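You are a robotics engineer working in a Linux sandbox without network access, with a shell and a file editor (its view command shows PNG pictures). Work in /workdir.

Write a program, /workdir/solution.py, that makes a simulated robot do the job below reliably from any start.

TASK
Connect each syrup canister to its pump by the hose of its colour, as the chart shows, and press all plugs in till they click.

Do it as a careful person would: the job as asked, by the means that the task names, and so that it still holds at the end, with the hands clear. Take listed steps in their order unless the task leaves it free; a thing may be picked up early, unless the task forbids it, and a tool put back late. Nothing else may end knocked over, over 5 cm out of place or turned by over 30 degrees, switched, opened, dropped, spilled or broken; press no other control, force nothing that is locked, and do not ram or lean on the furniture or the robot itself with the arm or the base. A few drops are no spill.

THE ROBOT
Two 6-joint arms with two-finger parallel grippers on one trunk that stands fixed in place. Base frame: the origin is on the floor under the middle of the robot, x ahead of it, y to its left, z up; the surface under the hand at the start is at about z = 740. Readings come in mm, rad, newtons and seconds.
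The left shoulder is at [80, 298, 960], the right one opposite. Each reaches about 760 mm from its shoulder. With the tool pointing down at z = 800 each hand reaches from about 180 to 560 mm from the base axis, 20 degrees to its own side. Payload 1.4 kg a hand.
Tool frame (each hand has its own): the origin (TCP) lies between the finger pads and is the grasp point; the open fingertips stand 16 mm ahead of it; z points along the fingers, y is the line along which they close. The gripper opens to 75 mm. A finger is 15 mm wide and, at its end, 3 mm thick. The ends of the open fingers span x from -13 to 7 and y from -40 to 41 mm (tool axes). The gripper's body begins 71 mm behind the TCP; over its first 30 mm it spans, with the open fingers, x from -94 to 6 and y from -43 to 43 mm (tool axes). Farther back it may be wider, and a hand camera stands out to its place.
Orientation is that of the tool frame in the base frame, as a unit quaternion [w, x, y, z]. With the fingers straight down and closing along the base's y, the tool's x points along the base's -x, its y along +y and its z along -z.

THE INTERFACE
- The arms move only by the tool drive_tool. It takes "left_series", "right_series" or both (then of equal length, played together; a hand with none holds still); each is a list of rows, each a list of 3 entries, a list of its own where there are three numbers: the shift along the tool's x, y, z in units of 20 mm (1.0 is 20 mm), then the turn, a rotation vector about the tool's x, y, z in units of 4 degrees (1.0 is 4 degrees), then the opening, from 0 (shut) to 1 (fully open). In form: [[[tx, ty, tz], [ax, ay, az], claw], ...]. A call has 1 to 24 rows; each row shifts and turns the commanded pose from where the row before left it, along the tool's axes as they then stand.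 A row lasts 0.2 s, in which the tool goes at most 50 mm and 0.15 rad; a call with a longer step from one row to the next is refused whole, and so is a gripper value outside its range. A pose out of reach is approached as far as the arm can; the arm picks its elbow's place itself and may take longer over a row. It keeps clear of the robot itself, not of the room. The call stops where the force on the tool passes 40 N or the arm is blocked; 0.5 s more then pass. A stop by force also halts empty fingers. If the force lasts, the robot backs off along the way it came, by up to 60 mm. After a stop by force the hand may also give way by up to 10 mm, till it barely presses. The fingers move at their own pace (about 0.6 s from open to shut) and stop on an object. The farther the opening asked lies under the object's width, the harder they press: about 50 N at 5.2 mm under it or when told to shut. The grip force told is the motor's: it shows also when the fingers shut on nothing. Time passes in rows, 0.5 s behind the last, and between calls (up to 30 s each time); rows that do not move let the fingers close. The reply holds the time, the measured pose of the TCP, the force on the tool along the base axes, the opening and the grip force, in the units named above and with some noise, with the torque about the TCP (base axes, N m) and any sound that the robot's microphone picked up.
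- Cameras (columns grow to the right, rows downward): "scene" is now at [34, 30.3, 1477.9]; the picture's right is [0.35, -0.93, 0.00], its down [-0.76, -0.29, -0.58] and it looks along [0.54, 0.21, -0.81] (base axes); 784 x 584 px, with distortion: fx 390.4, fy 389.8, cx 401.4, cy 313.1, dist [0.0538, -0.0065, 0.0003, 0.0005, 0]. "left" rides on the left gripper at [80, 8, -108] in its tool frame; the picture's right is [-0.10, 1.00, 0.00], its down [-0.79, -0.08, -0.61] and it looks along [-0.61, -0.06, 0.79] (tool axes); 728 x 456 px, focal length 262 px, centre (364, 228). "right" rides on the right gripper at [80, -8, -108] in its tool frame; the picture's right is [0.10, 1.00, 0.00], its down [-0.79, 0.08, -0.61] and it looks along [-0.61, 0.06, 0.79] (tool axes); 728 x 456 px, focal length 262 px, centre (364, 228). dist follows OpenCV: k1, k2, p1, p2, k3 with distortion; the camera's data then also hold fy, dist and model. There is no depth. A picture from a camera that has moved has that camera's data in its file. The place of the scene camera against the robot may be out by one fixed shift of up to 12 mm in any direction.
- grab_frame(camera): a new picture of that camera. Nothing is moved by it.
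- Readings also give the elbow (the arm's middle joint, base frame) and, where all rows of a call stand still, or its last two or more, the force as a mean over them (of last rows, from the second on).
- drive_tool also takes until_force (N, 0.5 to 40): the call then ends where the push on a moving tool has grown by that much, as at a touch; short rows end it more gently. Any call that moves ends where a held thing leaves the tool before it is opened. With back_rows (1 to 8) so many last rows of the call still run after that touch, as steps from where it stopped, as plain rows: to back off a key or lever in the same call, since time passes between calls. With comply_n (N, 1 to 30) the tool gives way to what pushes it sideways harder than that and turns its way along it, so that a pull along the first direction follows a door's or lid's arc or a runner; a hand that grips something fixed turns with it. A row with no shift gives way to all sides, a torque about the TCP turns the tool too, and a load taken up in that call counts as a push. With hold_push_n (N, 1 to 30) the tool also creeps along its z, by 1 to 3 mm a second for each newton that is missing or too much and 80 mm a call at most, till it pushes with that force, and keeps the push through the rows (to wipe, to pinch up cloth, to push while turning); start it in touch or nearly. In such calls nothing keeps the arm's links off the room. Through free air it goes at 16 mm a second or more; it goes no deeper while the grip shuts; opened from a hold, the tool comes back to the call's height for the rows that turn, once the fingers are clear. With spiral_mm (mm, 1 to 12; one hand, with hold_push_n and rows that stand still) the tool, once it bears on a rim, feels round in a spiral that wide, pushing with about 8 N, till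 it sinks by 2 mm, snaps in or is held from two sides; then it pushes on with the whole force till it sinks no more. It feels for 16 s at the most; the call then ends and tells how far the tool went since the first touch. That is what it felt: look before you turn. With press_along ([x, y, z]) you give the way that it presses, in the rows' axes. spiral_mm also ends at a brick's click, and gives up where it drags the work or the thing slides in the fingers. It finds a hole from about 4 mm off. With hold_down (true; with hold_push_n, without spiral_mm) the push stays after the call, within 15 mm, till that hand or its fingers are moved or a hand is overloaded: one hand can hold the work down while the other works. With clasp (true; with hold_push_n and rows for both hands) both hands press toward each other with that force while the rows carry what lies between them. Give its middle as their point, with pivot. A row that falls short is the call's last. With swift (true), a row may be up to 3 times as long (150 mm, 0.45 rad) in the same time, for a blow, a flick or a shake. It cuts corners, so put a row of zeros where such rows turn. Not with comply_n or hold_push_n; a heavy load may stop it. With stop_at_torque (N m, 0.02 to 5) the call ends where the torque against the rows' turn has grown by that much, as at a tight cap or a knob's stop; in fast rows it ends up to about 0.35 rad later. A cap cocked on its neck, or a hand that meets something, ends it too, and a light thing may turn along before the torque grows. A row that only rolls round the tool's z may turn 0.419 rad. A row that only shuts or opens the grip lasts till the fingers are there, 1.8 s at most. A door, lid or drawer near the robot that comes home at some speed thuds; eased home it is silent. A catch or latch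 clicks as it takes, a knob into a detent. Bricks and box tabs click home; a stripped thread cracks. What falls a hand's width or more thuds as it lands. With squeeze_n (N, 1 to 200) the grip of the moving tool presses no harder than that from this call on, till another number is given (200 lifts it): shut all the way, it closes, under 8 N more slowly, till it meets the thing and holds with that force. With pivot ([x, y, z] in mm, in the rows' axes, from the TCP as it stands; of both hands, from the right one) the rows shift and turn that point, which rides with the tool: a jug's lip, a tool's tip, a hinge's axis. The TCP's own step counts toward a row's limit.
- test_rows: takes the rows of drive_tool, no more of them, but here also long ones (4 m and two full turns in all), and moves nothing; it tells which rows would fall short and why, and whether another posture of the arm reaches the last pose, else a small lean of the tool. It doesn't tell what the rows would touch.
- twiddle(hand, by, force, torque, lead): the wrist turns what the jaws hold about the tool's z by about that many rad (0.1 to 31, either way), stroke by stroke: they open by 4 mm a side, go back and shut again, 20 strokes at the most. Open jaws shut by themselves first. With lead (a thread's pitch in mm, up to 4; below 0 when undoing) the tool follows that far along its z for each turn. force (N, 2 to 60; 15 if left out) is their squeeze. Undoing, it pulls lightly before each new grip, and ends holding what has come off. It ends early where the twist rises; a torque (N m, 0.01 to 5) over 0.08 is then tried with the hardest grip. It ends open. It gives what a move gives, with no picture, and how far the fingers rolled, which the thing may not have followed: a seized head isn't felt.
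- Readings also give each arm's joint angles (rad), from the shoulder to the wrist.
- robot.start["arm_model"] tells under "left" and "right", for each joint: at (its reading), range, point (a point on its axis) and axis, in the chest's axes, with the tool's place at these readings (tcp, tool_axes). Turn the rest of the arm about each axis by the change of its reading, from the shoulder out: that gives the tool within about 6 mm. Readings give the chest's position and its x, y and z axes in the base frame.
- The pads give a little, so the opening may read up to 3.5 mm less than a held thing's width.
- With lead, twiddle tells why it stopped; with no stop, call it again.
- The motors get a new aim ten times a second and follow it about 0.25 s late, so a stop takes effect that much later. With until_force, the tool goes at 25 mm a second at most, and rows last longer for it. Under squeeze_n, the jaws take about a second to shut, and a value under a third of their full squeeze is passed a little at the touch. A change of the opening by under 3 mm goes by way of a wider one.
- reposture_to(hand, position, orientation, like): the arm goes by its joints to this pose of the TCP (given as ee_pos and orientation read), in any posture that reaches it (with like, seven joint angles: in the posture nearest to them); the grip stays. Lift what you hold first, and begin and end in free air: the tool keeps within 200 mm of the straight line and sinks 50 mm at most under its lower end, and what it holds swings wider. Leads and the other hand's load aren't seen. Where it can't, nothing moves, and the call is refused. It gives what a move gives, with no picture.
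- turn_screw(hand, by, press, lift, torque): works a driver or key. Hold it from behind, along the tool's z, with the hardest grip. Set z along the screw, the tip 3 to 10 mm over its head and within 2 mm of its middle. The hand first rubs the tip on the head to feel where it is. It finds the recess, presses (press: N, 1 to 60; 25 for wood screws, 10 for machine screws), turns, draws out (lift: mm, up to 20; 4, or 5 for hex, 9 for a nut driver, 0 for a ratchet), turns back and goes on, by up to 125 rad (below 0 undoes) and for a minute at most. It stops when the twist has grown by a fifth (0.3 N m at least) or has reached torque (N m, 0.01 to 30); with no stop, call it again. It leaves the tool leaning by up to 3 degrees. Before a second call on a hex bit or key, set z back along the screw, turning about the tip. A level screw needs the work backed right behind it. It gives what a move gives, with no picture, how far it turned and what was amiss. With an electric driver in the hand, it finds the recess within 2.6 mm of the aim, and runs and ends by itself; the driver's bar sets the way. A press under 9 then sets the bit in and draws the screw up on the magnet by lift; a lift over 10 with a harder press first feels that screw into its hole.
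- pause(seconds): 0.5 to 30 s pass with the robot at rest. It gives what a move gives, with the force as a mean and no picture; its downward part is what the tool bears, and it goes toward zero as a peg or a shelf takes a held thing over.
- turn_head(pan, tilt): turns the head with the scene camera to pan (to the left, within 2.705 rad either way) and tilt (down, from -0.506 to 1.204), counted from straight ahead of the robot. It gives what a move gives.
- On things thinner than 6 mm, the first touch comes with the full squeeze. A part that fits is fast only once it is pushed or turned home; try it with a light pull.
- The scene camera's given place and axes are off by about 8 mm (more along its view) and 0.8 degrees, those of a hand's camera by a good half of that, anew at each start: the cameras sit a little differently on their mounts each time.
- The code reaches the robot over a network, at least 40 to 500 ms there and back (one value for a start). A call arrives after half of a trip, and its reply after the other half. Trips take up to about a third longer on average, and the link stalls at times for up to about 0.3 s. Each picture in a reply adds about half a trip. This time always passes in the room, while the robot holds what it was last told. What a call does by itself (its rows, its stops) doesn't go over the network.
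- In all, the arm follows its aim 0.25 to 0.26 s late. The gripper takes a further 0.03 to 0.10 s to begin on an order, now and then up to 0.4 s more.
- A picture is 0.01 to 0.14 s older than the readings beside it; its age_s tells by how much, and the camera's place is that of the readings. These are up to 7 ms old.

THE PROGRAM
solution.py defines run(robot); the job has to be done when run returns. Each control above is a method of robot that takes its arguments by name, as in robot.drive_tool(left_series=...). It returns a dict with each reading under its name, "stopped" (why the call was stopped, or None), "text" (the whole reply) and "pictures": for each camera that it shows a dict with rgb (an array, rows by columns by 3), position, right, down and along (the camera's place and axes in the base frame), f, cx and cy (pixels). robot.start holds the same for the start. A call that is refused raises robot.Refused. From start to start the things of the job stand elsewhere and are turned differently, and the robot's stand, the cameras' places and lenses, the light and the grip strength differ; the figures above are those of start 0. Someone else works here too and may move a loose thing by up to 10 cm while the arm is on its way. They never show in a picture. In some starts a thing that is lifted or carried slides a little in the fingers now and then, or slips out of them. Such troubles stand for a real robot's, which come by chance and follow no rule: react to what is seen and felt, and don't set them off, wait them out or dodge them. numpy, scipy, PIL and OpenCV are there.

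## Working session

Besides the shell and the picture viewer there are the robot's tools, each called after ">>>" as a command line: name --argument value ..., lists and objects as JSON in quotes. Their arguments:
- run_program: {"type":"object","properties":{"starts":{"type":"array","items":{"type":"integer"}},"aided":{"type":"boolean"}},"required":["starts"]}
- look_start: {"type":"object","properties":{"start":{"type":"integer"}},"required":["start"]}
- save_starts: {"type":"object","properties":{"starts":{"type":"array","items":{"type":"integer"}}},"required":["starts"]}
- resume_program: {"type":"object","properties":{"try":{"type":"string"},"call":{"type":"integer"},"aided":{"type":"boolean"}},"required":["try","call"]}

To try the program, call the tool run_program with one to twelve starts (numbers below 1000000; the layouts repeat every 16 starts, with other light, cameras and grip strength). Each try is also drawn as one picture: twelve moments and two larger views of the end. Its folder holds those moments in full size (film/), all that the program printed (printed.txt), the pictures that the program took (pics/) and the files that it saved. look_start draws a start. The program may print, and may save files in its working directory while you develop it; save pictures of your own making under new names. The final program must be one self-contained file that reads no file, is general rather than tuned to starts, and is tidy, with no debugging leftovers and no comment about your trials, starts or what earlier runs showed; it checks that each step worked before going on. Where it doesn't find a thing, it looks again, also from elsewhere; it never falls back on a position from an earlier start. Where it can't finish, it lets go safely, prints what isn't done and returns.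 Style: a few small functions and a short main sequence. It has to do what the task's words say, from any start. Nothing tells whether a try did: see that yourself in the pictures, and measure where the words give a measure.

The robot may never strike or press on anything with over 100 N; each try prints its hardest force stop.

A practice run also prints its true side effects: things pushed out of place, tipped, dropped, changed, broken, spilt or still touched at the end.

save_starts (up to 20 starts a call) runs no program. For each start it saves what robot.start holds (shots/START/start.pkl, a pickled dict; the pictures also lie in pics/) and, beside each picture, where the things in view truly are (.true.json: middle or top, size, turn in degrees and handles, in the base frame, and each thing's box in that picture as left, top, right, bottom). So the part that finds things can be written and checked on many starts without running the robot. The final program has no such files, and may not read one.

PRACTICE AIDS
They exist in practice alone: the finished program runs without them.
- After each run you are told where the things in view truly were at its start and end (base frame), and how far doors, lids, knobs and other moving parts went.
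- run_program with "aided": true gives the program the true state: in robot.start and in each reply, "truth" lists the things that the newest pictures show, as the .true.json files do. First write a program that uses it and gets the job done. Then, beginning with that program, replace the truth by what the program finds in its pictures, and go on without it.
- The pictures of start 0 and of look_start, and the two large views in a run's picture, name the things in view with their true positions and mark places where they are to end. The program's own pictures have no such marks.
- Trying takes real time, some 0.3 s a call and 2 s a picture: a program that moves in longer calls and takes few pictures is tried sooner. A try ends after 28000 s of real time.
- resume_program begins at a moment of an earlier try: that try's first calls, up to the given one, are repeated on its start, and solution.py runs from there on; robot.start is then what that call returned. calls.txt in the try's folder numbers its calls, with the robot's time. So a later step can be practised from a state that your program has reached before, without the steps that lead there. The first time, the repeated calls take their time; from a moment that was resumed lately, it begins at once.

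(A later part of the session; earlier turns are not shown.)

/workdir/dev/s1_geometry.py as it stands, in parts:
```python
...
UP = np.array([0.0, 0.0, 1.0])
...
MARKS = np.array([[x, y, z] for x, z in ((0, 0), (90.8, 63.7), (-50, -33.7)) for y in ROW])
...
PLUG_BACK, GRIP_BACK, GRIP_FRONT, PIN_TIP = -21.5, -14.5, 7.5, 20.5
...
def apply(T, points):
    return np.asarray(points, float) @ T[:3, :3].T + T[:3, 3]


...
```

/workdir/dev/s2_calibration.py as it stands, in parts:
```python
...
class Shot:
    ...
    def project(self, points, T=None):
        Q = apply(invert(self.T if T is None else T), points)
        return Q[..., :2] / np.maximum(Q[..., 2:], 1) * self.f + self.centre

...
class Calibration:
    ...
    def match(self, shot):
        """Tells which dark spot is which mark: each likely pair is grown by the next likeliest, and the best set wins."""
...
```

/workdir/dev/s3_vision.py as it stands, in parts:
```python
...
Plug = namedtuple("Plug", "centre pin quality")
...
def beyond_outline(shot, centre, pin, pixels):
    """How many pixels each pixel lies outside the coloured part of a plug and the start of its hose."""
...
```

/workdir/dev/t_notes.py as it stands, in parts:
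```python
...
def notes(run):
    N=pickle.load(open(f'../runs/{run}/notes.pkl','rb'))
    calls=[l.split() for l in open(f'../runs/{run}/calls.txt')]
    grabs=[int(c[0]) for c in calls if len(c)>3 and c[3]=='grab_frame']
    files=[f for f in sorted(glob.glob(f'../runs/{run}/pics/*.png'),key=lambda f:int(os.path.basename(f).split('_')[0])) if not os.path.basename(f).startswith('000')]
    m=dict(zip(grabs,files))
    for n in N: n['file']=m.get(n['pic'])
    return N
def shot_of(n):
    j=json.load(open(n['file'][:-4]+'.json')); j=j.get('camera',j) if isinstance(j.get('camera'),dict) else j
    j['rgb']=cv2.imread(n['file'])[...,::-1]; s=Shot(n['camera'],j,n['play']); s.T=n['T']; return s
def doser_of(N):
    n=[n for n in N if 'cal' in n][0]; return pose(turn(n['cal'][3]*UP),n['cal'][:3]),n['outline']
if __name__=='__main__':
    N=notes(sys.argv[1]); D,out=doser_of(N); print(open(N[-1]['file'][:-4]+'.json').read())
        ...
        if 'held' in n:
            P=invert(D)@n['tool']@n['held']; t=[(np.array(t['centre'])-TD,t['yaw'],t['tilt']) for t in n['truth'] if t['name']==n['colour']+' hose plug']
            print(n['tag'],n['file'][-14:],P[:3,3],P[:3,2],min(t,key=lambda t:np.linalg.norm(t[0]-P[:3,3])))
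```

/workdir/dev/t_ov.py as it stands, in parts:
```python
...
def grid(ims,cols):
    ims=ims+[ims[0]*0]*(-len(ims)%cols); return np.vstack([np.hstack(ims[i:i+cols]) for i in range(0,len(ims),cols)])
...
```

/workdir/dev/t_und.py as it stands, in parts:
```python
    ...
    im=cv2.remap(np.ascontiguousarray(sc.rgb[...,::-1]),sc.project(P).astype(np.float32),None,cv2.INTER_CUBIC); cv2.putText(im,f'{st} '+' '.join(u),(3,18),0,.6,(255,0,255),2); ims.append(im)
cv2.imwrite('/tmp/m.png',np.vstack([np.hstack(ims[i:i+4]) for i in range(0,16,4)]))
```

```bash
cd /workdir; cat > dev/ev.py <<'EOF'
import sys,re,glob
# compact event list of runs
for run in sys.argv[1:]:
  for d in sorted(glob.glob(f'/workdir/runs/{run}*')):
    print('=====',d.split('/')[-1]); cur=''; n=0; last=''; F=''
    for l in open(d+'/printed.txt'):
        l=l.rstrip()
        m=re.match(r'\s*(\d+) c(\d+) p(\d+) (\w+) ?(.*)',l)
        if m:
            t,c,p,tag,rest=m.groups()
            if tag=='CHOSEN':
                if cur: print(cur)
                w=rest.split(); cur=f'{t}s p{p} {w[0]} {w[1]} '; n=0
            elif tag=='revised': plan=re.sub(r'Plan\(|\)|goal.*\]|open \d+|cost |s [\d.]+ ','',rest)
            elif tag=='top': plug=re.sub(r'view Plug\(|\)|\.\d+(?=[ \]])|\.(?=[ \]])','',rest)
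            elif tag=='shut': cur+=f'{plug} {plan} o{rest.split()[0]} '
            elif tag=='hover': cur+=f'h{p} m{len(rest[1:rest.index("]")].split())} out{rest.split()[-1]} '
            elif tag=='probe': n+=1
            elif tag=='press': F=rest.split()[0]
            elif tag=='SEATED': print(re.sub(' +',' ',cur+f'probes {n} F{F} OK')); cur=''
            elif tag.isupper(): cur+=f' {tag} {rest[:60]} '
        elif 'truth' not in l and "['heard: snap']" not in l and 'stops so far' not in l.replace("None ['stops","X") .replace('X so far','stops so far') or ('!!' in l and 'None' not in l):
            if l!=last: print(re.sub(' +',' ',cur),'->',l.strip()[:170]); cur=''
            last=l
EOF
python3 dev/ev.py 014
```

```text
===== 014_start10
81s p38 green 4 [258 27 742] yaw -176 dip 2 q 0.89 direct left a55 0.2 g 0.2 roll 0 dir 1 o12.0 h50 m4 out3.5 probes 1 F11 OK
124s p61 green 8 [426 -77 750] yaw -107 dip 41 q 0.88 direct left a55 0.3 g 0.3 roll 19 dir 1 o12.2 h76 m5 out0.5 probes 1 F9 OK
166s p85 red 1 [293 627 742] yaw -163 dip 0 q 0.88 direct left a60 2.2 g 1.7 roll -13 dir 1 o12.4 h102 m4 out1.25 probes 1 F9 OK
211s p111 red 9 [390 610 753] yaw 114 dip 55 q 0.87 direct left a60 1.9 g 0.3 roll -14 dir -29 o12.2 h125 m2 out5.0  -> the pin does not find the socket
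338s p178 purple 3 [291 -47 742] yaw -172 dip -1 q 0.88 direct left a55 1.0 g 0.9 roll 13 dir 1 o12.4 h194 m3 out0.75 probes 2 F9 OK
391s p206 purple 11 [409 -20 753] yaw -95 dip 55 q 0.87 direct left a65 2.6 g 0.6 roll 26 dir 1 o11.7 h222 m1 out1.25 probes 3 F13 OK
452s p239 orange 0  -> something lies in the way of the fingers
486s p258 blue 5 [263 538 742] yaw -178 dip 1 q 0.87 direct left a55 0.3 g 0.3 roll 0 dir 1 o11.8 h271 m1 out3.0 probes 1 F11 OK
531s p281 blue 10 [332 371 753] yaw 129 dip 59 q 0.89 direct left a55 1.1 g 0.0 roll 0 dir 16 o12.2 h295 m3 out0.5 probes 1 F16 OK
573s p307 yellow 2 [368 448 741] yaw -156 dip 1 q 0.84 direct left a60 5.8 g 5.3 roll 25 dir 1 o8.9  -> the left hand does not hold a plug: its opening is 8.9 mm
601s p324 orange 0  -> something lies in the way of the fingers
639s p345 yellow 2 [371 446 741] yaw -150 dip 1 q 0.82 STAGE left a105 7.8 g 2.4  roll 25  dir 91 o12.3 
680s p367 yellow 2 [285 336 742] yaw 89 dip -1 q 0.87 direct left a55 0.4 g 0.4 roll 0 dir 1 o12.1 h380 m1 out1.25 probes 1 F9 OK
719s p389 orange 0 [ 402 -183 741] yaw -161 dip 1 q 0.84 direct left a60 5.6 g 5.1 roll 13 dir 1 o11.5 h407 m1 out9.75 probes 6 F9 OK
803s p432 yellow 6  -> the left hand cannot take the yellow plug as it lies
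823s p440 orange 7 [364 159 754] yaw -112 dip 62 q 0.90 direct left a60 0.8 g 0.3 roll 6 dir 1 o11.9 h453 m3 out0.0 probes 1 F13 OK
868s p464 yellow 6 [361 166 751] yaw -130 dip 44 q 0.89 direct left a60 1.6 g 0.7 roll 34 dir -44 o11.9 h478 m1 out2.0 probes 1 F16 OK
 -> no loose plug is seen within reach
===== 014_start12
84s p41 blue 5 [232 387 743] yaw -171 dip 3 q 0.87 direct left a55 0.9 g 0.9 roll 13 dir -2 o12.0 h55 m3 out1.25 probes 6 F11 OK
157s p80 blue 10 [278 300 754] yaw 126 dip 55 q 0.86 direct left a55 0.0 g 0.0 roll -0 dir -2 o12.5 h91 m4 out-0.5 probes 1 F11 OK
191s p101 yellow 2 [316 535 743] yaw 170 dip 2 q 0.88 direct left a60 0.6 g 0.0 roll 0 dir 13 o12.1 h117 m5 out-0.5 probes 1 F9 OK
233s p126 yellow 6 [323 493 755] yaw 125 dip 62 q 0.86 direct left a60 0.5 g 0.0 roll 0 dir -2 o12.4 h140 m4 out-0.5 probes 1 F13 OK
272s p152 green 4  -> the right arm fell 50 mm short
292s p160 purple 3 [237 -42 742] yaw -171 dip 1 q 0.86 direct left a55 0.3 g 0.3 roll 0 dir -2 o11.8 h175 m3 out0.25 probes 1 F9 OK
338s p184 purple 11 [379 -86 753 ] yaw -120 dip 47 q 0.85 direct left a60 1.2 g 0.3 roll 9 dir 43 o12.0 h201 m3 out-0.5 probes 1 F19 OK
381s p214 red 1 [343 632 743] yaw 178 dip 2 q 0.88 direct left a55 1.7 g 1.7 roll -13 dir -17 o12.1 h231 m6 out0.25 probes 1 F9 OK
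423s p240 red 9 [425 558 753] yaw 104 dip 47 q 0.87 direct left a60 1.3 g 0.3 roll -17 dir -17 o12.5 h251 m2 out1.5 probes 1 F9 OK
468s p271 green 4 [313  82 743] yaw 156 dip -1 q 0.90 STAGE right a-90 5.4 g 0.0  roll 0  dir 156 o11.9 
510s p290 green 4 [291 -22 743 ] yaw 151 dip 1 q 0.86 direct right a55 0.3 g 0.3 roll 0 dir -2 o12.3 h306 m2 out1.25 probes 3 F16 OK
566s p325 green 8 [ 370 -145 750] yaw -109 dip 36 q 0.87 direct left a55 1.7 g 0.6 roll 20 dir 13 o11.6 h340 m2 out0.5 probes 3 F13 OK
619s p357 orange 0 [352  21 742] yaw 156 dip -0 q 0.84 STAGE right a75 6.6 g 1.2  roll -13  dir -137 o12.3 
654s p375 orange 0 [242 -81 742] yaw -145 dip 0 q 0.84 direct left a55 0.4 g 0.4 roll 0 dir -2 o11.9 h389 m2 out0.25 probes 1 F9 OK
695s p398 orange 7 [282 126 755] yaw -134 dip 56 q 0.84 direct left a60 1.8 g 0.2 roll -7 dir -32 o12.6 h410 m1 out-0.5 probes 1 F9 OK
===== 014_start3
77s p38 green 4 [227 119 744] yaw 158 dip 1 q 0.87 direct right a55 0.7 g 0.7 roll 0 dir 0 o11.9 h49 m5 out1.5 probes 1 F11 OK
118s p60 green 8 [325 -54 753] yaw -131 dip 42 q 0.87 direct left a55 0.0 g 0.0 roll 0 dir 0 o12.3 h74 m5 out1.75 probes 1 F11 OK
161s p84 red 1 [289 689 745] yaw 169 dip 0 q 0.87 direct left a55 1.1 g 1.0 roll 0 dir -15 o11.6 h99 m5 out2.5 probes 1 F9 OK
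202s p108 red 9  -> the left arm fell 45 mm short
214s p114 red 9  -> the left hand cannot take the red plug as it lies
232s p120 yellow 2 [281 572 745] yaw -176 dip -0 q 0.86 direct left a55 1.8 g 1.0 roll 0 dir -15 o11.6 h136 m5 out2.5 probes 1 F9 OK
276s p145 yellow 6 [314 546 756] yaw 114 dip 51 q 0.87 direct left a60 0.8 g 0.3 roll -15 dir 0 o12.1 h159 m3 out0.75 probes 1 F11 OK
313s p169 blue 5 [238 411 745] yaw -166 dip 2 q 0.88 direct left a55 3.0 g 3.0 roll -0 dir 0 o11.5 h184 m2 out7.75 probes 1 F11 OK
356s p194 blue 10 [310 390 756] yaw 106 dip 53 q 0.92 direct left a55 0.6 g 0.4 roll -15 dir 30 o11.9 h207 m2 out0.0 probes 1 F13 OK
402s p218 orange 0 [ 241 -100 745 ] yaw 173 dip -0 q 0.88 direct left a55 1.9 g 1.9 roll 13 dir 0 o8.5  -> the left hand does not hold a plug: its opening is 8.5 mm
435s p237 purple 3 [292 -75 745] yaw 172 dip 1 q 0.87 direct right a55 0.6 g 0.4 roll 0 dir 15 o11.7 h253 m3 out0.25 probes 1 F11 OK
 -> !! drive_tool stopped in row 12 (right hand): the arm was blocked; the commanded pose is now the measured one ['heard: pop', 'stops so far: 1', 'stopped in row 12 (right 
 -> the right arm was stopped: stopped in row 12 (right hand): the arm was blocked; the commanded pose is now the measured one
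 -> a green plug has come out of its socket
492s p268 purple 11 [362 -5 757] yaw -106 dip 57 q 0.81 direct left a65 3.0 g 0.6 roll 13 dir 45 o12.1 h282 m1 out0.5 probes 6 F13 OK
563s p309 red 9 [326 183 770] yaw -114 dip 46 q 0.88 direct left a60 1.4 g 0.4 roll 17 dir -15 o12.5 h322 m1 out-0.25 probes 2 F11 OK
611s p336 orange 0 [ 468 -102 743] yaw 16 dip -0 q 0.89 direct left a55 1.2 g 1.2 roll 0 dir 0 o11.7 h352 m1 out0.75 probes 2 F9 OK
 -> no loose plug is seen within reach
===== 014_start5
73s p38 blue 5 [190 323 746] yaw -174 dip -0 q 0.88 direct left a55 0.7 g 0.5 roll 0 dir 29 o12.0 h49 m7 out1.25 probes 5 F11 OK
132s p71 orange 0 [ 243 -314 747 ] yaw -179 dip 3 q 0.85 direct right a55 0.3 g 0.1 roll 0 dir 29 o12.0 h86 m2 out-1.0 probes 1 F13 OK
181s p98 orange 7 [253 -15 758 ] yaw -119 dip 54 q 0.85 direct left a44 3.2 g 1.7 roll 8 dir -1 o12.4 h110 m6 out1.75 probes 1 F11 OK
220s p120 purple 3 [ 237 -147 746] yaw 162 dip 2 q 0.92 direct right a55 0.4 g 0.2 roll 0 dir 29 o11.8 h133 m6 out3.0  -> the pin does not find the socket
343s p186 green 4 [ 288 -214 746] yaw -167 dip -1 q 0.88 direct right a65 2.5 g 0.3 roll 0 dir 29 o12.1 h201 m4 out-0.5  -> the green plug does not click
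410s p229 blue 10  -> no blue plug lies where one was expected
437s p239 yellow 2 [450 383 745] yaw -2 dip -1 q 0.85 STAGE left a-75 5.8 g 0.0  roll -0  dir -91 o11.9 
476s p256 yellow 2 [236 217 746] yaw -88 dip 0 q 0.90 direct left a55 0.5 g 0.4 roll -0 dir 29 o12.0 h267 m5 out2.5 probes 1 F9 OK
511s p276 green 4 [ 330 -273 755] yaw -104 dip 42 q 0.84 direct right a60 0.6 g 0.0 roll -0 dir -31 o12.3 h288 m1 out0.5 probes 2 F11 OK
566s p302 red 1 [238 470 746] yaw 173 dip -1 q 0.91 direct left a55 0.6 g 0.5 roll 0 dir 29 o11.9 h315 m2 out0.0 probes 1 F9 OK
606s p324 red 9 [236 397 755] yaw 124 dip 45 q 0.85 direct left a55 0.0 g 0.0 roll 0 dir -1 o12.8 h338 m4 out-1.0 probes 1 F11 OK
645s p348 purple 3 [ 278 -187 747] yaw -109 dip 8 q 0.86 direct right a55 5.4 g 5.2 roll 25 dir -31 o0.0  -> the right hand does not hold a plug: its opening is 0.0 mm
677s p367 purple 3 [ 280 -195 746] yaw -104 dip 2 q 0.90 direct right a55 4.8 g 4.6 roll 13 dir -31 o12.4 h382 m2 out5.75  -> the pin does not find the socket
794s p435 purple 3 [ 342 -225 746] yaw -101 dip 8 q 0.89 direct right a65 5.4 g 2.5 roll 13 dir 44 o12.4 h451 m3 out3.25 probes 1 F13 OK
 -> no loose plug is seen within reach
847s p463 blue 10 [267 169 751] yaw 116 dip 27 q 0.93 direct left a60 2.8 g 2.3 roll -22 dir -1 o11.7 h478 m2 out-0.5 probes 1 F16 OK
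===== 014_start7
81s p42 green 4 [406 12 741] yaw 165 dip -1 q 0.85 direct right a60 2.2 g 1.7 roll -13 dir 1 o12.1 h58 m5 out1.75 probes 9 F11 OK
184s p98 green 8 [ 364 -115 751] yaw -114 dip 45 q 0.87 direct left a55 0.3 g 0.3 roll 17 dir 1 o12.9 h113 m5 out0.5 probes 1 F11 OK
225s p123 blue 5 [282 442 741] yaw 175 dip -1 q 0.87 direct left a55 0.9 g 0.9 roll 0 dir 1 o11.7 h135 m2 out5.25 probes 1 F9 OK
266s p144 blue 10 [323 305 754] yaw 128 dip 63 q 0.85 direct left a55 0.2 g 0.0 roll -0 dir 31 o12.9 h157 m4 out0.25 probes 9 F13 OK
360s p203 yellow 2 [296 543 741] yaw 180 dip -1 q 0.88 direct left a60 0.9 g 0.4 roll 0 dir 1 o12.0 h217 m4 out3.0 probes 1 F9 OK
405s p226 yellow 6 [493 518 751] yaw 94 dip 50 q 0.82 direct left a55 0.3 g 0.3 roll -16 dir 1 o12.0 h242 m3 out1.0 probes 4 F16 OK
474s p263 red 1 [389 645 740] yaw 171 dip 0 q 0.88 direct left a60 2.8 g 2.3 roll -13 dir 1 o11.9 h279 m3 out5.25 probes 1 F9 OK
519s p288 red 9 [396 561 747] yaw 116 dip 34 q 0.87 direct left a60 1.7 g 0.0 roll -0 dir -14 o11.9 h300 m1 out1.5 probes 1 F22 OK
561s p314 purple 3 [319 35 741] yaw 165 dip -1 q 0.88 direct right a60 1.2 g 0.7 roll -13 dir 1 o12.1 h333 m2 out1.0 probes 1 F11 OK
614s p345 purple 11 [388 -68 753] yaw -103 dip 56 q 0.85 direct left a55 1.0 g 0.6 roll 14 dir 46 o12.7 h359 m1 out-1.25 probes 5 F13 OK
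680s p382 orange 0  -> something lies in the way of the fingers
712s p401 orange 0 [ 385 -209  740] yaw -163 dip 1 q 0.85 STAGE right a90 5.4 g 0.0  roll 0  dir -134 o11.9 
746s p420 orange 0 [296 -78 744] yaw -141 dip 0 q 0.86 direct left a55 0.1 g 0.1 roll 0 dir 1 o11.9 h433 m1 out2.25 probes 1 F9 OK
793s p442 orange 7 [590 464 747] yaw 39 dip 36 q 0.75 direct left a60 2.9 g 1.3 roll -53 dir -29 o12.5 h456 m1 out6.5  -> the pin does not find the socket
 -> no loose plug is seen within reach
===== 014_start8
78s p38 red 1 [305 449 743] yaw 175 dip 2 q 0.86 direct left a55 0.2 g 0.2 roll 0 dir 0 o11.9 h52 m5 out0.25 probes 1 F9 OK
120s p61 red 9 [299 323 753] yaw 151 dip 48 q 0.88 direct left a55 0.0 g 0.0 roll -0 dir 0 o11.9 h74 m4 out-1.25 probes 1 F11 OK
158s p84 blue 5 [226 203 743] yaw -170 dip 1 q 0.88 direct left a55 0.6 g 0.6 roll 0 dir 0 o12.0 h96 m2 out1.25 probes 9 F11 OK
246s p131 blue 10 [329 136 752 ] yaw 134 dip 41 q 0.64 direct right a60 2.0 g 1.5 roll -35 dir 0 o11.7 h143 m4 out0.25 probes 16 F13 OK
394s p214 orange 0 [ 251 -411 742] yaw -165 dip -0 q 0.87 direct right a55 0.4 g 0.4 roll 0 dir 0 o12.0 h228 m2 out1.5 probes 1 F11 OK
440s p240 orange 7 [309 -76 754] yaw -123 dip 56 q 0.85 direct left a55 0.7 g 0.5 roll 7 dir -30 o11.9 h257 m4 out-1.5 probes 3 F16 OK
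505s p275 yellow 2 [281 341 743] yaw 175 dip 3 q 0.87 direct left a55 0.1 g 0.1 roll 0 dir 0 o11.9 h288 m3 out0.0 probes 1 F11 OK
548s p298 yellow 6 [489 296 753] yaw 85 dip 50 q 0.88 direct left a55 0.6 g 0.2 roll -8 dir -45 o12.2 h312 m2 out0.75 probes 1 F9 OK
586s p321 green 4 [ 399 -176 742] yaw 166 dip 0 q 0.88 direct right a60 4.5 g 4.0 roll -13 dir 0 o12.6 h338 m2 out4.75 probes 1 F9 OK
630s p347 green 8 [ 363 -329 752] yaw -106 dip 44 q 0.84 direct right a60 1.6 g 0.0 roll 0 dir 30 o12.5 h362 m1 out5.75 probes 1 F13 OK
672s p373 purple 3 [288 -90 743 ] yaw 155 dip -1 q 0.87 STAGE right a-90 5.8 g 0.3  roll 0  dir -90 o12.2 
710s p391 purple 3 [ 250 -278 743] yaw -75 dip 3 q 0.88 direct right a55 0.5 g 0.4 roll 0 dir 0 o11.7 h404 m1 out0.25 probes 1 F11 OK
754s p414 purple 11 [ 499 -241 752] yaw -104 dip 45 q 0.92 direct right a55 0.9 g 0.4 roll 9 dir 45 o0.1  -> the right hand does not hold a plug: its opening is 0.1 mm
 -> no loose plug is seen within reach
```

```bash
cd /workdir/dev; cat > t_err.py <<'EOF'
from t_notes import *
import re
np.set_printoptions(precision=1,suppress=True,linewidth=200)
def true_doser(run):
    N=notes(run); D,out=doser_of(N); S=apply(D,MARKS[:12]); d=[]
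    for t in N[-1]['truth']:
        if t['name'].endswith('plug') and t['tilt']<4:
            e=np.array(t['centre'])-S-7.5*UP; k=np.linalg.norm(e,axis=1).argmin()
            if np.linalg.norm(e[k])<25: d.append(e[k])
    return np.mean(d,0)
if __name__=='__main__':
 for run in sorted(os.path.basename(d) for a in sys.argv[1:] for d in glob.glob(f'../runs/{a}*')):
    N=notes(run); D,out=doser_of(N); off=true_doser(run)
    txt=open(f'../runs/{run}/printed.txt').read().split('\n')
    for i,n in enumerate(N):
        if n['tag']=='hover':
            P=n['tool']@n['held']
            tr=[t for t in n['truth'] or [] if t['name']==n['colour']+' hose plug']
            if not tr: continue
            t=min(tr,key=lambda t:np.linalg.norm(np.array(t['centre'])-P[:3,3]))
            err=(np.array(t['centre'])-off-P[:3,3])@P[:3,:3]
            line=[l for l in txt if ' p%d press'%n['pic'] in l]; probes=len([l for l in txt if ' p%d probe'%n['pic'] in l])
            print(run[4:],n['pic'],n['colour'][:3],n['camera'][0],'err',err,'tilt',t['tilt'],'probes',probes,'|',re.sub(' +',' ',line[-1].split('press')[1].split(']')[0]),'ok' if 'True' in line[-1] else 'FAIL')
EOF
python3 t_err.py 014
```

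```text
start10 50 gre l err [-4.6 -0.6  1.4] tilt 4 probes 1 |  11 [ 5.17 0.53 13.17 ok
start10 76 gre l err [-2.   1.  -0.6] tilt 3 probes 1 |  9 [ 1. -0.08 12.67 ok
start10 102 red l err [-0.9 -0.5  1.6] tilt 3 probes 1 |  9 [ 2.09 -0.65 13.37 ok
start10 125 red l err [-2.3  1.8  0.5] tilt 15 probes 16 |  5 [ 0.35 -3.71 -0.17 FAIL
start10 271 blu l err [-5.  -0.4  1.4] tilt 3 probes 1 |  11 [ 2.38 2.4 13.5  ok
start10 295 blu l err [-4.  -0.7 -0.6] tilt 5 probes 1 |  16 [ 3.52 0.36 13.77 ok
start10 380 yel l err [-0.2 -0.2  0.3] tilt 2 probes 1 |  9 [ 0.43 0.24 13.83 ok
start10 407 ora l err [ 0.2 -1.6  0.3] tilt 4 probes 6 |  9 [ 2.25 0.68 13.84 ok
start10 453 ora l err [-2.3  0.4 -0.3] tilt 4 probes 1 |  13 [ 4.09 1.79 13.49 ok
start10 478 yel l err [ 2.2  0.  -0.2] tilt 6 probes 1 |  16 [ 2.02 0.61 13.88 ok
start12 55 blu l err [2.6 1.6 0.5] tilt 4 probes 6 |  11 [ 5.58 -0.03 11.1  ok
start12 91 blu l err [-0.7 -1.2 -1.2] tilt 1 probes 1 |  11 [ 4.51 0.32 10.25 ok
start12 117 yel l err [-2.4  0.5  2. ] tilt 3 probes 1 |  9 [ 4.31 -0.17 11.99 ok
start12 140 yel l err [-6.1 -1.2  0.9] tilt 6 probes 1 |  13 [ 5.16 -0.95 10.81 ok
start12 231 red l err [-3.2  2.9  2.3] tilt 3 probes 1 |  9 [ 2.77 -1.87 12.  ok
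start12 251 red l err [-1.1 -2.2  0.1] tilt 9 probes 1 |  9 [ 7.36 -2.03 10.2  ok
start12 306 gre r err [1.1 1.8 2.3] tilt 6 probes 3 |  16 [ 3.04 -0.12 12.65 ok
start12 340 gre l err [ 0.1 -2.8 -0.3] tilt 6 probes 3 |  13 [ 0.39 -0.45 11.11 ok
start12 389 ora l err [-5.4  2.1  2.1] tilt 3 probes 1 |  9 [ 2.71 -1.03 12.15 ok
start12 410 ora l err [-3.3  0.9  0.3] tilt 0 probes 1 |  9 [ 1.93 -0.31 12.23 ok
start3 49 gre r err [-0.8 -0.4  0.7] tilt 2 probes 1 |  11 [ 1.94 -2.33 12.76 ok
start3 74 gre l err [-1.8 -0.4  0.1] tilt 3 probes 1 |  11 [ 0.91 -0.06 13.86 ok
start3 99 red l err [-1.2 -0.7  2.4] tilt 3 probes 1 |  9 [ 2.16 -1.81 13.52 ok
start3 136 yel l err [-1.2  0.2  1.9] tilt 2 probes 1 |  9 [ 2.31 -1.14 13.33 ok
start3 159 yel l err [-1.6 -0.6  1.2] tilt 1 probes 1 |  11 [ 2.21 -1.48 13.69 ok
start3 184 blu l err [-2.1 -0.7  1.3] tilt 4 probes 1 |  11 [ 3. -0.12 13.99 ok
start3 207 blu l err [-2.6 -1.5  0. ] tilt 0 probes 1 |  13 [ 2.42 -0.41 14.33 ok
start3 322 red l err [-2.9  0.3  1.6] tilt 3 probes 2 |  11 [ 3.51 -1.79 12.55 ok
start3 352 ora l err [ 0.2 -1.9  2.8] tilt 1 probes 2 |  9 [ 1.17 -0.9 13.42 ok
start5 49 blu l err [0.3 0.9 0.6] tilt 2 probes 5 |  11 [ 2.2 2.94 13.  ok
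start5 86 ora r err [-5.1 -1.1  1.6] tilt 5 probes 1 |  13 [ 3.08 -2.39 11.06 ok
start5 110 ora l err [-4.5 -0.8 -1.6] tilt 1 probes 1 |  11 [ 3.54 1.6 13.03 ok
start5 201 gre r err [-0.9  1.7  1.7] tilt 0 probes 2 |  22 [ 2.45 -1.48 12.19 FAIL
start5 267 yel l err [ 0.4 -1.1  1. ] tilt 2 probes 1 |  9 [ 0.57 1.15 13.  ok
start5 288 gre r err [ 2.5  0.  -0.2] tilt 2 probes 2 |  11 [ 0.49 -1.23 10.24 ok
start5 315 red l err [-0.6 -1.4  0.6] tilt 1 probes 1 |  9 [ 1.03 1.83 13.11 ok
start5 338 red l err [-1.3 -1.4 -0.7] tilt 1 probes 1 |  11 [ 0.91 2.02 12.74 ok
start5 478 blu l err [ 3.5 -2.8  0.6] tilt 13 probes 1 |  16 [ 4.09 -0.04 12.11 ok
start7 58 gre r err [-2.5 -0.7  1.8] tilt 2 probes 9 |  11 [ 2.5 -0.43 8.27 ok
start7 113 gre l err [-4.3  0.9  0.2] tilt 2 probes 1 |  11 [ 4.74 2.26 12.2  ok
start7 135 blu l err [-5.2 -1.8  1.5] tilt 1 probes 1 |  9 [ 2.97 0.96 12.38 ok
start7 157 blu l err [-4.5 -0.7  0.5] tilt 11 probes 9 |  13 [ 3.51 0.03 13.59 ok
start7 217 yel l err [-1.6 -0.9  0.7] tilt 1 probes 1 |  9 [ 1.78 2.03 13.27 ok
start7 242 yel l err [ 1.4 -0.4 -1.3] tilt 6 probes 4 |  16 [-1.07 2.83 12.36 ok
start7 279 red l err [ 2.  -0.6  1. ] tilt 1 probes 1 |  9 [ 0.37 -0.17 12.15 ok
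start7 300 red l err [-4.6  1.5 -1.9] tilt 9 probes 1 |  22 [ 4.49 3.1 10.09 FAIL
start7 433 ora l err [ 1.6 -1.6  0.7] tilt 3 probes 1 |  9 [ 1.71 0.06 12.06 ok
start7 456 ora l err [ 4.8 -0.8 -1.6] tilt 13 probes 16 |  5 [-0.04 -3.27 1.29 FAIL
start8 52 red l err [-2.  -0.5  2.2] tilt 3 probes 1 |  9 [ 4.11 0.3 12.32 ok
start8 74 red l err [-2.4  0.1  0.2] tilt 1 probes 1 |  11 [ 3.69 -0.17 11.59 ok
start8 96 blu l err [-3.7 -0.3  1.1] tilt 2 probes 9 |  11 [ 4.64 0.46 13.18 ok
start8 143 blu r err [-1.1  0.5 -1.4] tilt 20 probes 16 |  13 [-3.87 -0.25 12.37 ok
start8 228 ora r err [-0.4 -0.6  1.7] tilt 1 probes 1 |  11 [ 1.31 -1.81 11.54 ok
start8 257 ora l err [-0.2  1.7  0.5] tilt 5 probes 3 |  16 [ 0.87 0.41 11.6  ok
start8 288 yel l err [-2.9 -0.1  2. ] tilt 4 probes 1 |  11 [ 5.12 0.08 12.07 ok
start8 312 yel l err [-0.5  0.7  0.3] tilt 2 probes 1 |  9 [ 1.58 -1.85 10.97 ok
start8 338 gre r err [-0.4  1.3  1. ] tilt 3 probes 1 |  9 [ 1.72 -1.96 11.75 ok
start8 362 gre r err [ 0.5  1.7 -6.8] tilt 2 probes 1 |  13 [ 0.73 0.15 16.77 ok
```

```bash
cd /workdir; show(){ grep -v "^ *!! .*stops so far: [0-9]'\]" runs/$1/printed.txt | awk -v a=$2 -v b=$3 '{ if ($1+0>=a && $1 ~ /^[0-9]+$/) on=1; if ($1+0>b && $1 ~ /^[0-9]+$/) on=0; if (on) print }' | cut -c1-190 | sed 's/  */ /g'; echo; }; declare -f show > dev/show.sh; show 014_start10 211 335 | grep -v probe; show 014_start8 246 290| grep -v probe; show 014_start7 793 835| grep -v probe;  show 014_start5 220 410| grep -v probe
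```

```text
 211 c111 p111 survey {4: 'green', 8: 'green', 1: 'red'}
 211 c111 p111 candidate red Plug([397.2 620.9 741.5] yaw 177 dip 1 q 0.75) Plan(direct left a60 cost 4.0 g 2.5 open 30 roll -13 s 1.1 goal [534. 248.] dir -29) 6.0
 211 c111 p111 CHOSEN red 9 Plan(direct left a60 cost 4.0 g 2.5 open 30 roll -13 s 1.1 goal [534. 248.] dir -29)
 truth left [([456.0, 354.0, 808.0], -74.0, 2), ([407.0, 606.0, 759.0], 131.0, 36)]
 216 c113 p113 side view Plug([390. 610.2 752.6] yaw 114 dip 51 q 0.86) Plug([390. 610.2 752.4] yaw 115 dip 50 q 0.86)
 216 c113 p113 revised Plan(direct left a60 cost 1.7 g 0.2 open 22 roll -8 s 1.1 goal [534. 248.] dir -29)
 truth left [([456.0, 354.0, 808.0], -74.0, 2), ([407.0, 606.0, 759.0], 131.0, 36)]
 220 c115 p115 top view Plug([390. 610.3 753.4] yaw 114 dip 55 q 0.87)
 220 c115 p115 revised Plan(direct left a60 cost 1.9 g 0.3 open 22 roll -14 s 1.1 goal [534. 248.] dir -29)
 226 c121 p115 down [-0.09 0.98 0.14]
 228 c122 p115 shut 12.2 [1.05 1.52 0.9 ]
 truth left [([455.0, 354.0, 808.0], -74.0, 2), ([545.0, 247.0, 911.0], 143.0, 15)]
 234 c125 p125 hover [ 9 10] [ 0.29 0.38 -0.27] 5.0
 239 c128 p125 press 5 [ 5.33 0.03 -0.03] [-2.2, -0.4, 7.7] False
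 245 c131 p125 press 5 [ 1.3 -0.24 -0.3 ] [-2.8, -0.3, 8.3] False
 251 c134 p125 press 5 [-0.4 -0.07 -0.51] [-2.9, 0.5, 8.0] False
 257 c137 p125 press 5 [3. 0.29 0.08] [-2.5, -0.2, 8.3] False
 264 c140 p125 press 5 [-0.49 2.6 -0.74] [-2.8, 0.2, 5.7] False
 270 c143 p125 press 5 [ 1.52 -1.36 -0.2 ] [-4.9, 0.7, 7.4] False
 276 c146 p125 press 5 [ 1.55 0.34 -0.41] [-2.1, 2.0, 6.9] False
 282 c149 p125 press 5 [-0.95 -0.37 -0.81] [-2.8, 0.5, 4.8] False
 287 c152 p125 press 5 [ 2.68 0.94 -0.2 ] [-2.7, 0.8, 7.0] False
 293 c155 p125 press 5 [ 0.22 -1.62 -0.19] [-5.5, 0.5, 10.6] False
 300 c158 p125 press 5 [ 3.55 -3.01 -0.49] [-2.0, 1.7, 8.8] False
 306 c161 p125 press 5 [-4.06 0.34 -0.24] [-6.3, 1.0, 9.1] False
 312 c164 p125 press 5 [4.56 1.53 0.37] [-1.4, -0.1, 5.9] False
 318 c167 p125 press 5 [ 1.33 3.41 -0.14] [-3.2, 0.7, 10.2] False
 324 c170 p125 press 5 [-2.48 -0.64 -0.28] [-3.3, 0.4, 6.4] False
 330 c173 p125 press 5 [ 0.35 -3.71 -0.17] [-3.0, 1.0, 8.3] False
the pin does not find the socket
 truth scene [([455.0, 354.0, 808.0], -75.0, 1), ([569.0, 267.0, 924.0], -56.0, 116)]

 246 c131 p131 survey {1: 'red', 9: 'red', 5: 'blue'}
 246 c131 p131 candidate blue Plug([332.9 137.3 742.9] yaw 148 dip 0 q 0.86) Plan(STAGE right a-105 cost 8.5 g 0.4 open 26 roll -0 s 0.0 goal [ 274. -269.] dir -90) 0.0
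 246 c131 p131 CHOSEN blue 10 Plan(STAGE right a-105 cost 8.5 g 0.4 open 26 roll -0 s 0.0 goal [ 274. -269.] dir -90)
 truth right [([405.0, -120.0, 808.0], -67.0, 1), ([327.0, 134.0, 758.0], 157.0, 33)]
 254 c134 p134 side view Plug([328.7 135.7 752.1] yaw 135 dip 42 q 0.73) Plug([328.9 135.7 752.1] yaw 134 dip 41 q 0.80)
 254 c134 p134 revised Plan(direct right a60 cost 2.0 g 1.5 open 26 roll -35 s 0.0 goal [499. -61.] dir 0)
 truth right [([405.0, -120.0, 808.0], -67.0, 1), ([327.0, 134.0, 758.0], 157.0, 33)]
 261 c136 p136 top view Plug([329.1 136.3 752. ] yaw 134 dip 41 q 0.64)
 261 c136 p136 revised Plan(direct right a60 cost 2.0 g 1.5 open 26 roll -35 s 0.0 goal [499. -61.] dir 0)
 265 c139 p136 down [-0.66 0.14 -0.96]
 266 c140 p136 shut 11.7 [1.03 2.3 2.19]
 truth right [([405.0, -120.0, 808.0], -67.0, 1), ([494.0, -61.0, 921.0], 158.0, 20)]
 271 c143 p143 hover [11 10 8 7] [ 0.06 0.27 -0.61] 0.25
 276 c146 p143 press 5 [ 1.89 -1.58 1.65] [-2.0, -0.5, 6.6] False
 282 c149 p143 press 5 [0.02 0.46 2.3 ] [-4.4, -1.6, 7.5] False
 284 c150 p143 press 9 [1.26 1.11 1.36] [-3.3, -1.1, 11.7] False
 290 c153 p143 press 5 [0.66 0.64 2.18] [-5.4, -2.3, 6.9] False

 793 c442 p442 survey {4: 'green', 8: 'green', 5: 'blue', 10: 'blue', 2: 'yellow', 6: 'yellow', 1: 'red', 9: 'red', 3: 'purple', 11: 'purple', 0: 'orange'}
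 793 c442 p442 candidate orange Plug([598.8 465.2 740.6] yaw -166 dip 1 q 0.64) Plan(STAGE left a120 cost 10.7 g 2.5 open 22 roll 25 s 0.0 goal [313. 510.] dir 158) 0.0
 793 c442 p442 CHOSEN orange 7 Plan(STAGE left a120 cost 10.7 g 2.5 open 22 roll 25 s 0.0 goal [313. 510.] dir 158)
 truth left [([455.0, 360.0, 808.0], -68.0, 2), ([601.0, 457.0, 755.0], 17.0, 50)]
 798 c444 p444 side view Plug([591.9 463.5 745. ] yaw 82 dip 24 q 0.86) Plug([587.9 464.3 748.5] yaw 57 dip 37 q 0.71)
 798 c444 p444 revised Plan(direct left a60 cost 3.0 g 1.4 open 22 roll -38 s 1.1 goal [542. 307.] dir -29)
 truth left [([455.0, 360.0, 808.0], -68.0, 2), ([601.0, 457.0, 755.0], 17.0, 50)]
 803 c446 p446 top view Plug([592. 462.7 747.5] yaw 46 dip 35 q 0.82)
 803 c446 p446 revised Plan(direct left a60 cost 3.3 g 1.7 open 22 roll -54 s 1.1 goal [542. 307.] dir -29)
 truth left [([455.0, 360.0, 808.0], -68.0, 2), ([602.0, 458.0, 753.0], 18.0, 56)]
 806 c448 p448 top view Plug([590.5 464.5 747.9] yaw 39 dip 36 q 0.75)
 806 c448 p448 revised Plan(direct left a60 cost 2.9 g 1.3 open 22 roll -53 s 1.1 goal [542. 307.] dir -29)
 811 c452 p448 down [-0.23 -0.21 -2.22]
 812 c453 p448 shut 12.5 [ 1.18 0.65 -0.55]
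 truth left [([455.0, 360.0, 808.0], -68.0, 1), ([549.0, 306.0, 916.0], 57.0, 13)]
 817 c456 p456 hover [7] [-0.24 -0.17 -0.33] 6.5
 823 c459 p456 press 5 [ 2.9 -0.63 1.58] [-1.9, 0.9, 8.7] False
 829 c462 p456 press 5 [1.75 0.07 1.54] [-1.6, -0.3, 7.2] False
 835 c465 p456 press 5 [-0.78 0.68 1.57] [-2.2, 0.9, 8.0] False

 220 c120 p120 survey {5: 'blue', 0: 'orange', 7: 'orange'}
 220 c120 p120 candidate blue Plug([281.6 194.4 746.2] yaw 127 dip 0 q 0.90) None 0.0
 220 c120 p120 candidate red Plug([524.1 441.7 746.3] yaw -6 dip -0 q 0.89) Plan(STAGE left a-75 cost 5.6 g 0.0 open 22 roll 0 s 0.0 goal [236. 219.] dir -91) 8.0
 220 c120 p120 candidate red Plug([244.3 463.7 746.3] yaw 175 dip 1 q 0.87) Plan(direct left a55 cost 0.5 g 0.3 open 22 roll -0 s 0.1 goal [345. 151.] dir 29) 8.0
 220 c120 p120 candidate purple Plug([ 509.7 -231.5 746.4] yaw -16 dip -1 q 0.85) Plan(direct right a60 cost 6.0 g 5.4 open 34 roll 13 s 0.1 goal [344. 39.] dir 29) 8.0
 220 c120 p120 candidate purple Plug([ 239.7 -150. 746.4] yaw 162 dip 1 q 0.84) Plan(direct right a55 cost 0.4 g 0.3 open 22 roll 0 s 0.1 goal [344. 39.] dir 29) 0.0
 220 c120 p120 CHOSEN purple 3 Plan(direct right a55 cost 0.4 g 0.3 open 22 roll 0 s 0.1 goal [344. 39.] dir 29)
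 228 c122 p122 side view Plug([ 238.1 -147.4 746.3] yaw 161 dip 0 q 0.98) Plug([ 238. -147.6 746.4] yaw 162 dip 1 q 0.90)
 228 c122 p122 revised Plan(direct right a55 cost 0.4 g 0.3 open 22 roll 0 s 0.1 goal [344. 39.] dir 29)
 232 c124 p124 top view Plug([ 237.1 -147.7 746.6] yaw 162 dip 2 q 0.92)
 232 c124 p124 revised Plan(direct right a55 cost 0.4 g 0.2 open 22 roll 0 s 0.1 goal [344. 39.] dir 29)
 236 c128 p124 down [0.18 0.21 0.43]
 237 c129 p124 shut 11.8 [-0.32 0.39 -0.3 ]
 246 c133 p133 hover [12 1 2 13 14 4] [ 0.57 -0.21 -0.48] 3.0
 251 c136 p133 press 5 [ 3.69 -1.85 0.51] [-2.9, -3.1, 10.0] False
 257 c139 p133 press 5 [ 0.49 -0.77 0.28] [-4.6, -4.0, 9.5] False
 262 c142 p133 press 5 [ 1.74 -0.17 0.18] [-4.6, -3.0, 6.3] False
 268 c145 p133 press 5 [0.44 0.82 0.26] [-2.1, -3.1, 6.8] False
 273 c148 p133 press 5 [-0.56 1.47 0.45] [-2.6, -2.3, 9.6] False
 279 c151 p133 press 5 [2.09 0.75 0.83] [-4.1, -2.7, 8.7] False
 285 c154 p133 press 5 [-1.03 0.16 0.64] [-3.5, -3.2, 11.4] False
 290 c157 p133 press 5 [ 0.98 -3.64 0.48] [-2.6, -4.3, 9.1] False
 296 c160 p133 press 5 [1.94 1.27 0.43] [-1.9, -1.3, 9.4] False
 301 c163 p133 press 5 [-1.59 -1.32 0.75] [-4.7, -5.0, 10.7] False
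 307 c166 p133 press 5 [4.1 0.59 0.66] [-3.0, -2.0, 10.4] False
 312 c169 p133 press 5 [-1.75 1.26 0.48] [-1.9, -1.0, 10.1] False
 318 c172 p133 press 5 [0.66 2.75 0.87] [-3.8, -3.4, 9.7] False
 324 c175 p133 press 5 [ 1.24 -1.67 0.48] [-3.5, -4.7, 9.3] False
 329 c178 p133 press 5 [4.07 2.71 0.83] [-2.0, -1.9, 8.7] False
 335 c181 p133 press 5 [-3.29 1.01 0.51] [-1.3, -1.8, 9.4] False
the pin does not find the socket
 343 c186 p186 survey {5: 'blue', 0: 'orange', 7: 'orange'}
 343 c186 p186 candidate blue Plug([281.5 194.5 745.8] yaw 127 dip 0 q 0.89) None 0.0
 343 c186 p186 candidate green Plug([ 291.9 -216.6 745.9] yaw -164 dip 1 q 0.85) Plan(direct right a65 cost 2.2 g 0.1 open 22 roll 0 s 0.1 goal [343. -17.] dir 29) 2.6
 343 c186 p186 candidate red Plug([524.1 441.6 745.9] yaw -6 dip -0 q 0.89) Plan(STAGE left a-75 cost 5.6 g 0.0 open 22 roll 0 s 0.0 goal [236. 219.] dir -91) 4.0
 343 c186 p186 candidate red Plug([244.3 463.7 745.9] yaw 175 dip 1 q 0.88) Plan(direct left a55 cost 0.5 g 0.3 open 22 roll 0 s 0.1 goal [345. 151.] dir 29) 8.0
 343 c186 p186 candidate yellow Plug([450.7 384.2 745.9] yaw -2 dip -1 q 0.87) Plan(STAGE left a-75 cost 5.6 g 0.0 open 22 roll 0 s 0.0 goal [236. 219.] dir -91) 0.0
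 343 c186 p186 candidate yellow Plug([180.1 386. 745.8] yaw -174 dip 0 q 0.62) Plan(direct left a55 cost 0.6 g 0.4 open 22 roll 0 s 0.1 goal [345. 95.] dir 29) 0.1
 343 c186 p186 CHOSEN green 4 Plan(direct right a65 cost 2.2 g 0.1 open 22 roll 0 s 0.1 goal [343. -17.] dir 29)
 truth right [([306.0, -215.0, 746.0], -73.0, 90), ([582.0, -141.0, 746.0], -76.0, 90)]
 353 c188 p188 side view Plug([ 288.6 -213. 745.9] yaw -170 dip 1 q 0.88) Plug([ 288.5 -213.5 746.1] yaw -166 dip -1 q 0.86)
 353 c188 p188 revised Plan(direct right a65 cost 2.3 g 0.1 open 22 roll 0 s 0.1 goal [343. -17.] dir 29)
 truth right [([306.0, -215.0, 746.0], -73.0, 90), ([582.0, -141.0, 746.0], -76.0, 90)]
 355 c190 p190 top view Plug([ 288.5 -214.8 746.6] yaw -167 dip -1 q 0.88)
 355 c190 p190 revised Plan(direct right a65 cost 2.5 g 0.3 open 22 roll 0 s 0.1 goal [343. -17.] dir 29)
 361 c196 p190 down [-0.1 0.8 1.22]
 362 c197 p190 shut 12.1 [-0.21 0.7 0.48]
 truth right [([354.0, -19.0, 851.0], -38.0, 0), ([337.0, -261.0, 758.0], 101.0, 32)]
 372 c201 p201 hover [ 4 3 12 14] [-0.73 0.59 0.41] -0.5
 378 c204 p201 press 5 [ 3.38 -1.64 0.82] [-3.3, -2.7, 9.0] False
 383 c207 p201 press 5 [ 0.34 -0.87 6.9 ] [-1.3, -0.8, 8.3] False
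 385 c208 p201 press 9 [-0.43 -0.46 10.35] [-6.1, -2.6, 12.5] False
 385 c209 p201 press 11 [-0.63 -0.52 10.77] [-5.7, -4.6, 15.4] False
 386 c210 p201 press 13 [-0.46 -0.38 10.71] [-7.5, -4.1, 15.6] False
 387 c211 p201 press 16 [-0.61 -1.5 11.83] [-9.9, -6.7, 15.8] False
 388 c212 p201 press 19 [ 0.28 -1.56 11.95] [-11.7, -6.5, 19.1] False
 389 c213 p201 press 22 [ 1.01 -1.4 12.29] [-13.2, -9.1, 22.3] False
 396 c218 p201 press 9 [-1.24 -1.36 10.98] [-6.4, -4.9, 16.3] False
 397 c219 p201 press 11 [-1.23 -1.4 11.22] [-8.2, -4.6, 16.1] False
 398 c220 p201 press 13 [-0.77 -1.34 11.41] [-8.6, -6.4, 19.0] False
 398 c221 p201 press 16 [-0.37 -1.21 11.97] [-11.7, -7.8, 20.5] False
 399 c222 p201 press 19 [ 0.66 -1.21 12.27] [-12.6, -9.6, 22.2] False
 400 c223 p201 press 22 [ 2.45 -1.48 12.19] [-13.9, -9.3, 20.7] False
the green plug does not click
 truth scene [([354.0, -14.0, 811.0], -38.0, 2), ([349.0, -274.0, 756.0], 87.0, 45)]
 410 c229 p229 survey {5: 'blue', 0: 'orange', 7: 'orange'}
 410 c229 p229 candidate blue Plug([266.1 182.3 746. ] yaw 143 dip 0 q 0.91) Plan(STAGE right a-75 cost 13.4 g 3.6 open 26 roll -25 s 0.0 goal [234. 49.] dir 89) 0.0
 410 c229 p229 CHOSEN blue 10 Plan(STAGE right a-75 cost 13.4 g 3.6 open 26 roll -25 s 0.0 goal [234. 49.] dir 89)
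 truth right [([355.0, -70.0, 808.0], -38.0, 1), ([275.0, 183.0, 749.0], 50.0, 71)]
```

```bash
cd /workdir/dev; cat > t_held.py <<'EOF'
from t_notes import *
ims=[]
for arg in sys.argv[1:]:
  run,*pics=arg.split(':'); N=notes(run)
  for n in N:
    if 'held' in n and (not pics or str(n['pic']) in pics):
        s=shot_of(n); P=n['tool']@n['held']
        p=Plug(P[:3,3],P[:3,2],1); sc=s.f/((p.centre-s.T[:3,3])@s.T[:3,2]); c=s.project(p.centre); size=260; k=size/(2*30*sc)
        g=(np.mgrid[:size,:size][::-1].transpose(1,2,0)-size/2)/k+c
        im=cv2.remap(np.ascontiguousarray(s.rgb[...,::-1]),g.astype(np.float32),None,cv2.INTER_CUBIC)
        im=(255*(im/255.)**.7).astype(np.uint8)
        m=(beyond_outline(s,p.centre,p.pin,g.reshape(-1,2)).reshape(size,size)<0).astype(np.uint8)
        cv2.drawContours(im,cv2.findContours(m,cv2.RETR_LIST,cv2.CHAIN_APPROX_NONE)[0],-1,(255,0,255),1)
        cv2.circle(im,tuple(((s.project(p.centre+PIN_TIP*p.pin)-c)*k+size/2).astype(int)),2,(0,0,255),-1)
        cv2.putText(im,run[4:]+' '+n['tag']+str(n['pic']),(3,14),0,.5,(255,0,255),1); ims.append(im)
cv2.imwrite('/tmp/m.png',grid(ims,min(5,len(ims))))
EOF
python3 t_held.py 014_start10:125:407 014_start7:456:157:58 014_start8:143:96:362 014_start5:133:382:201:478:49 014_start12:251:55
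```

```text
(no output)
```

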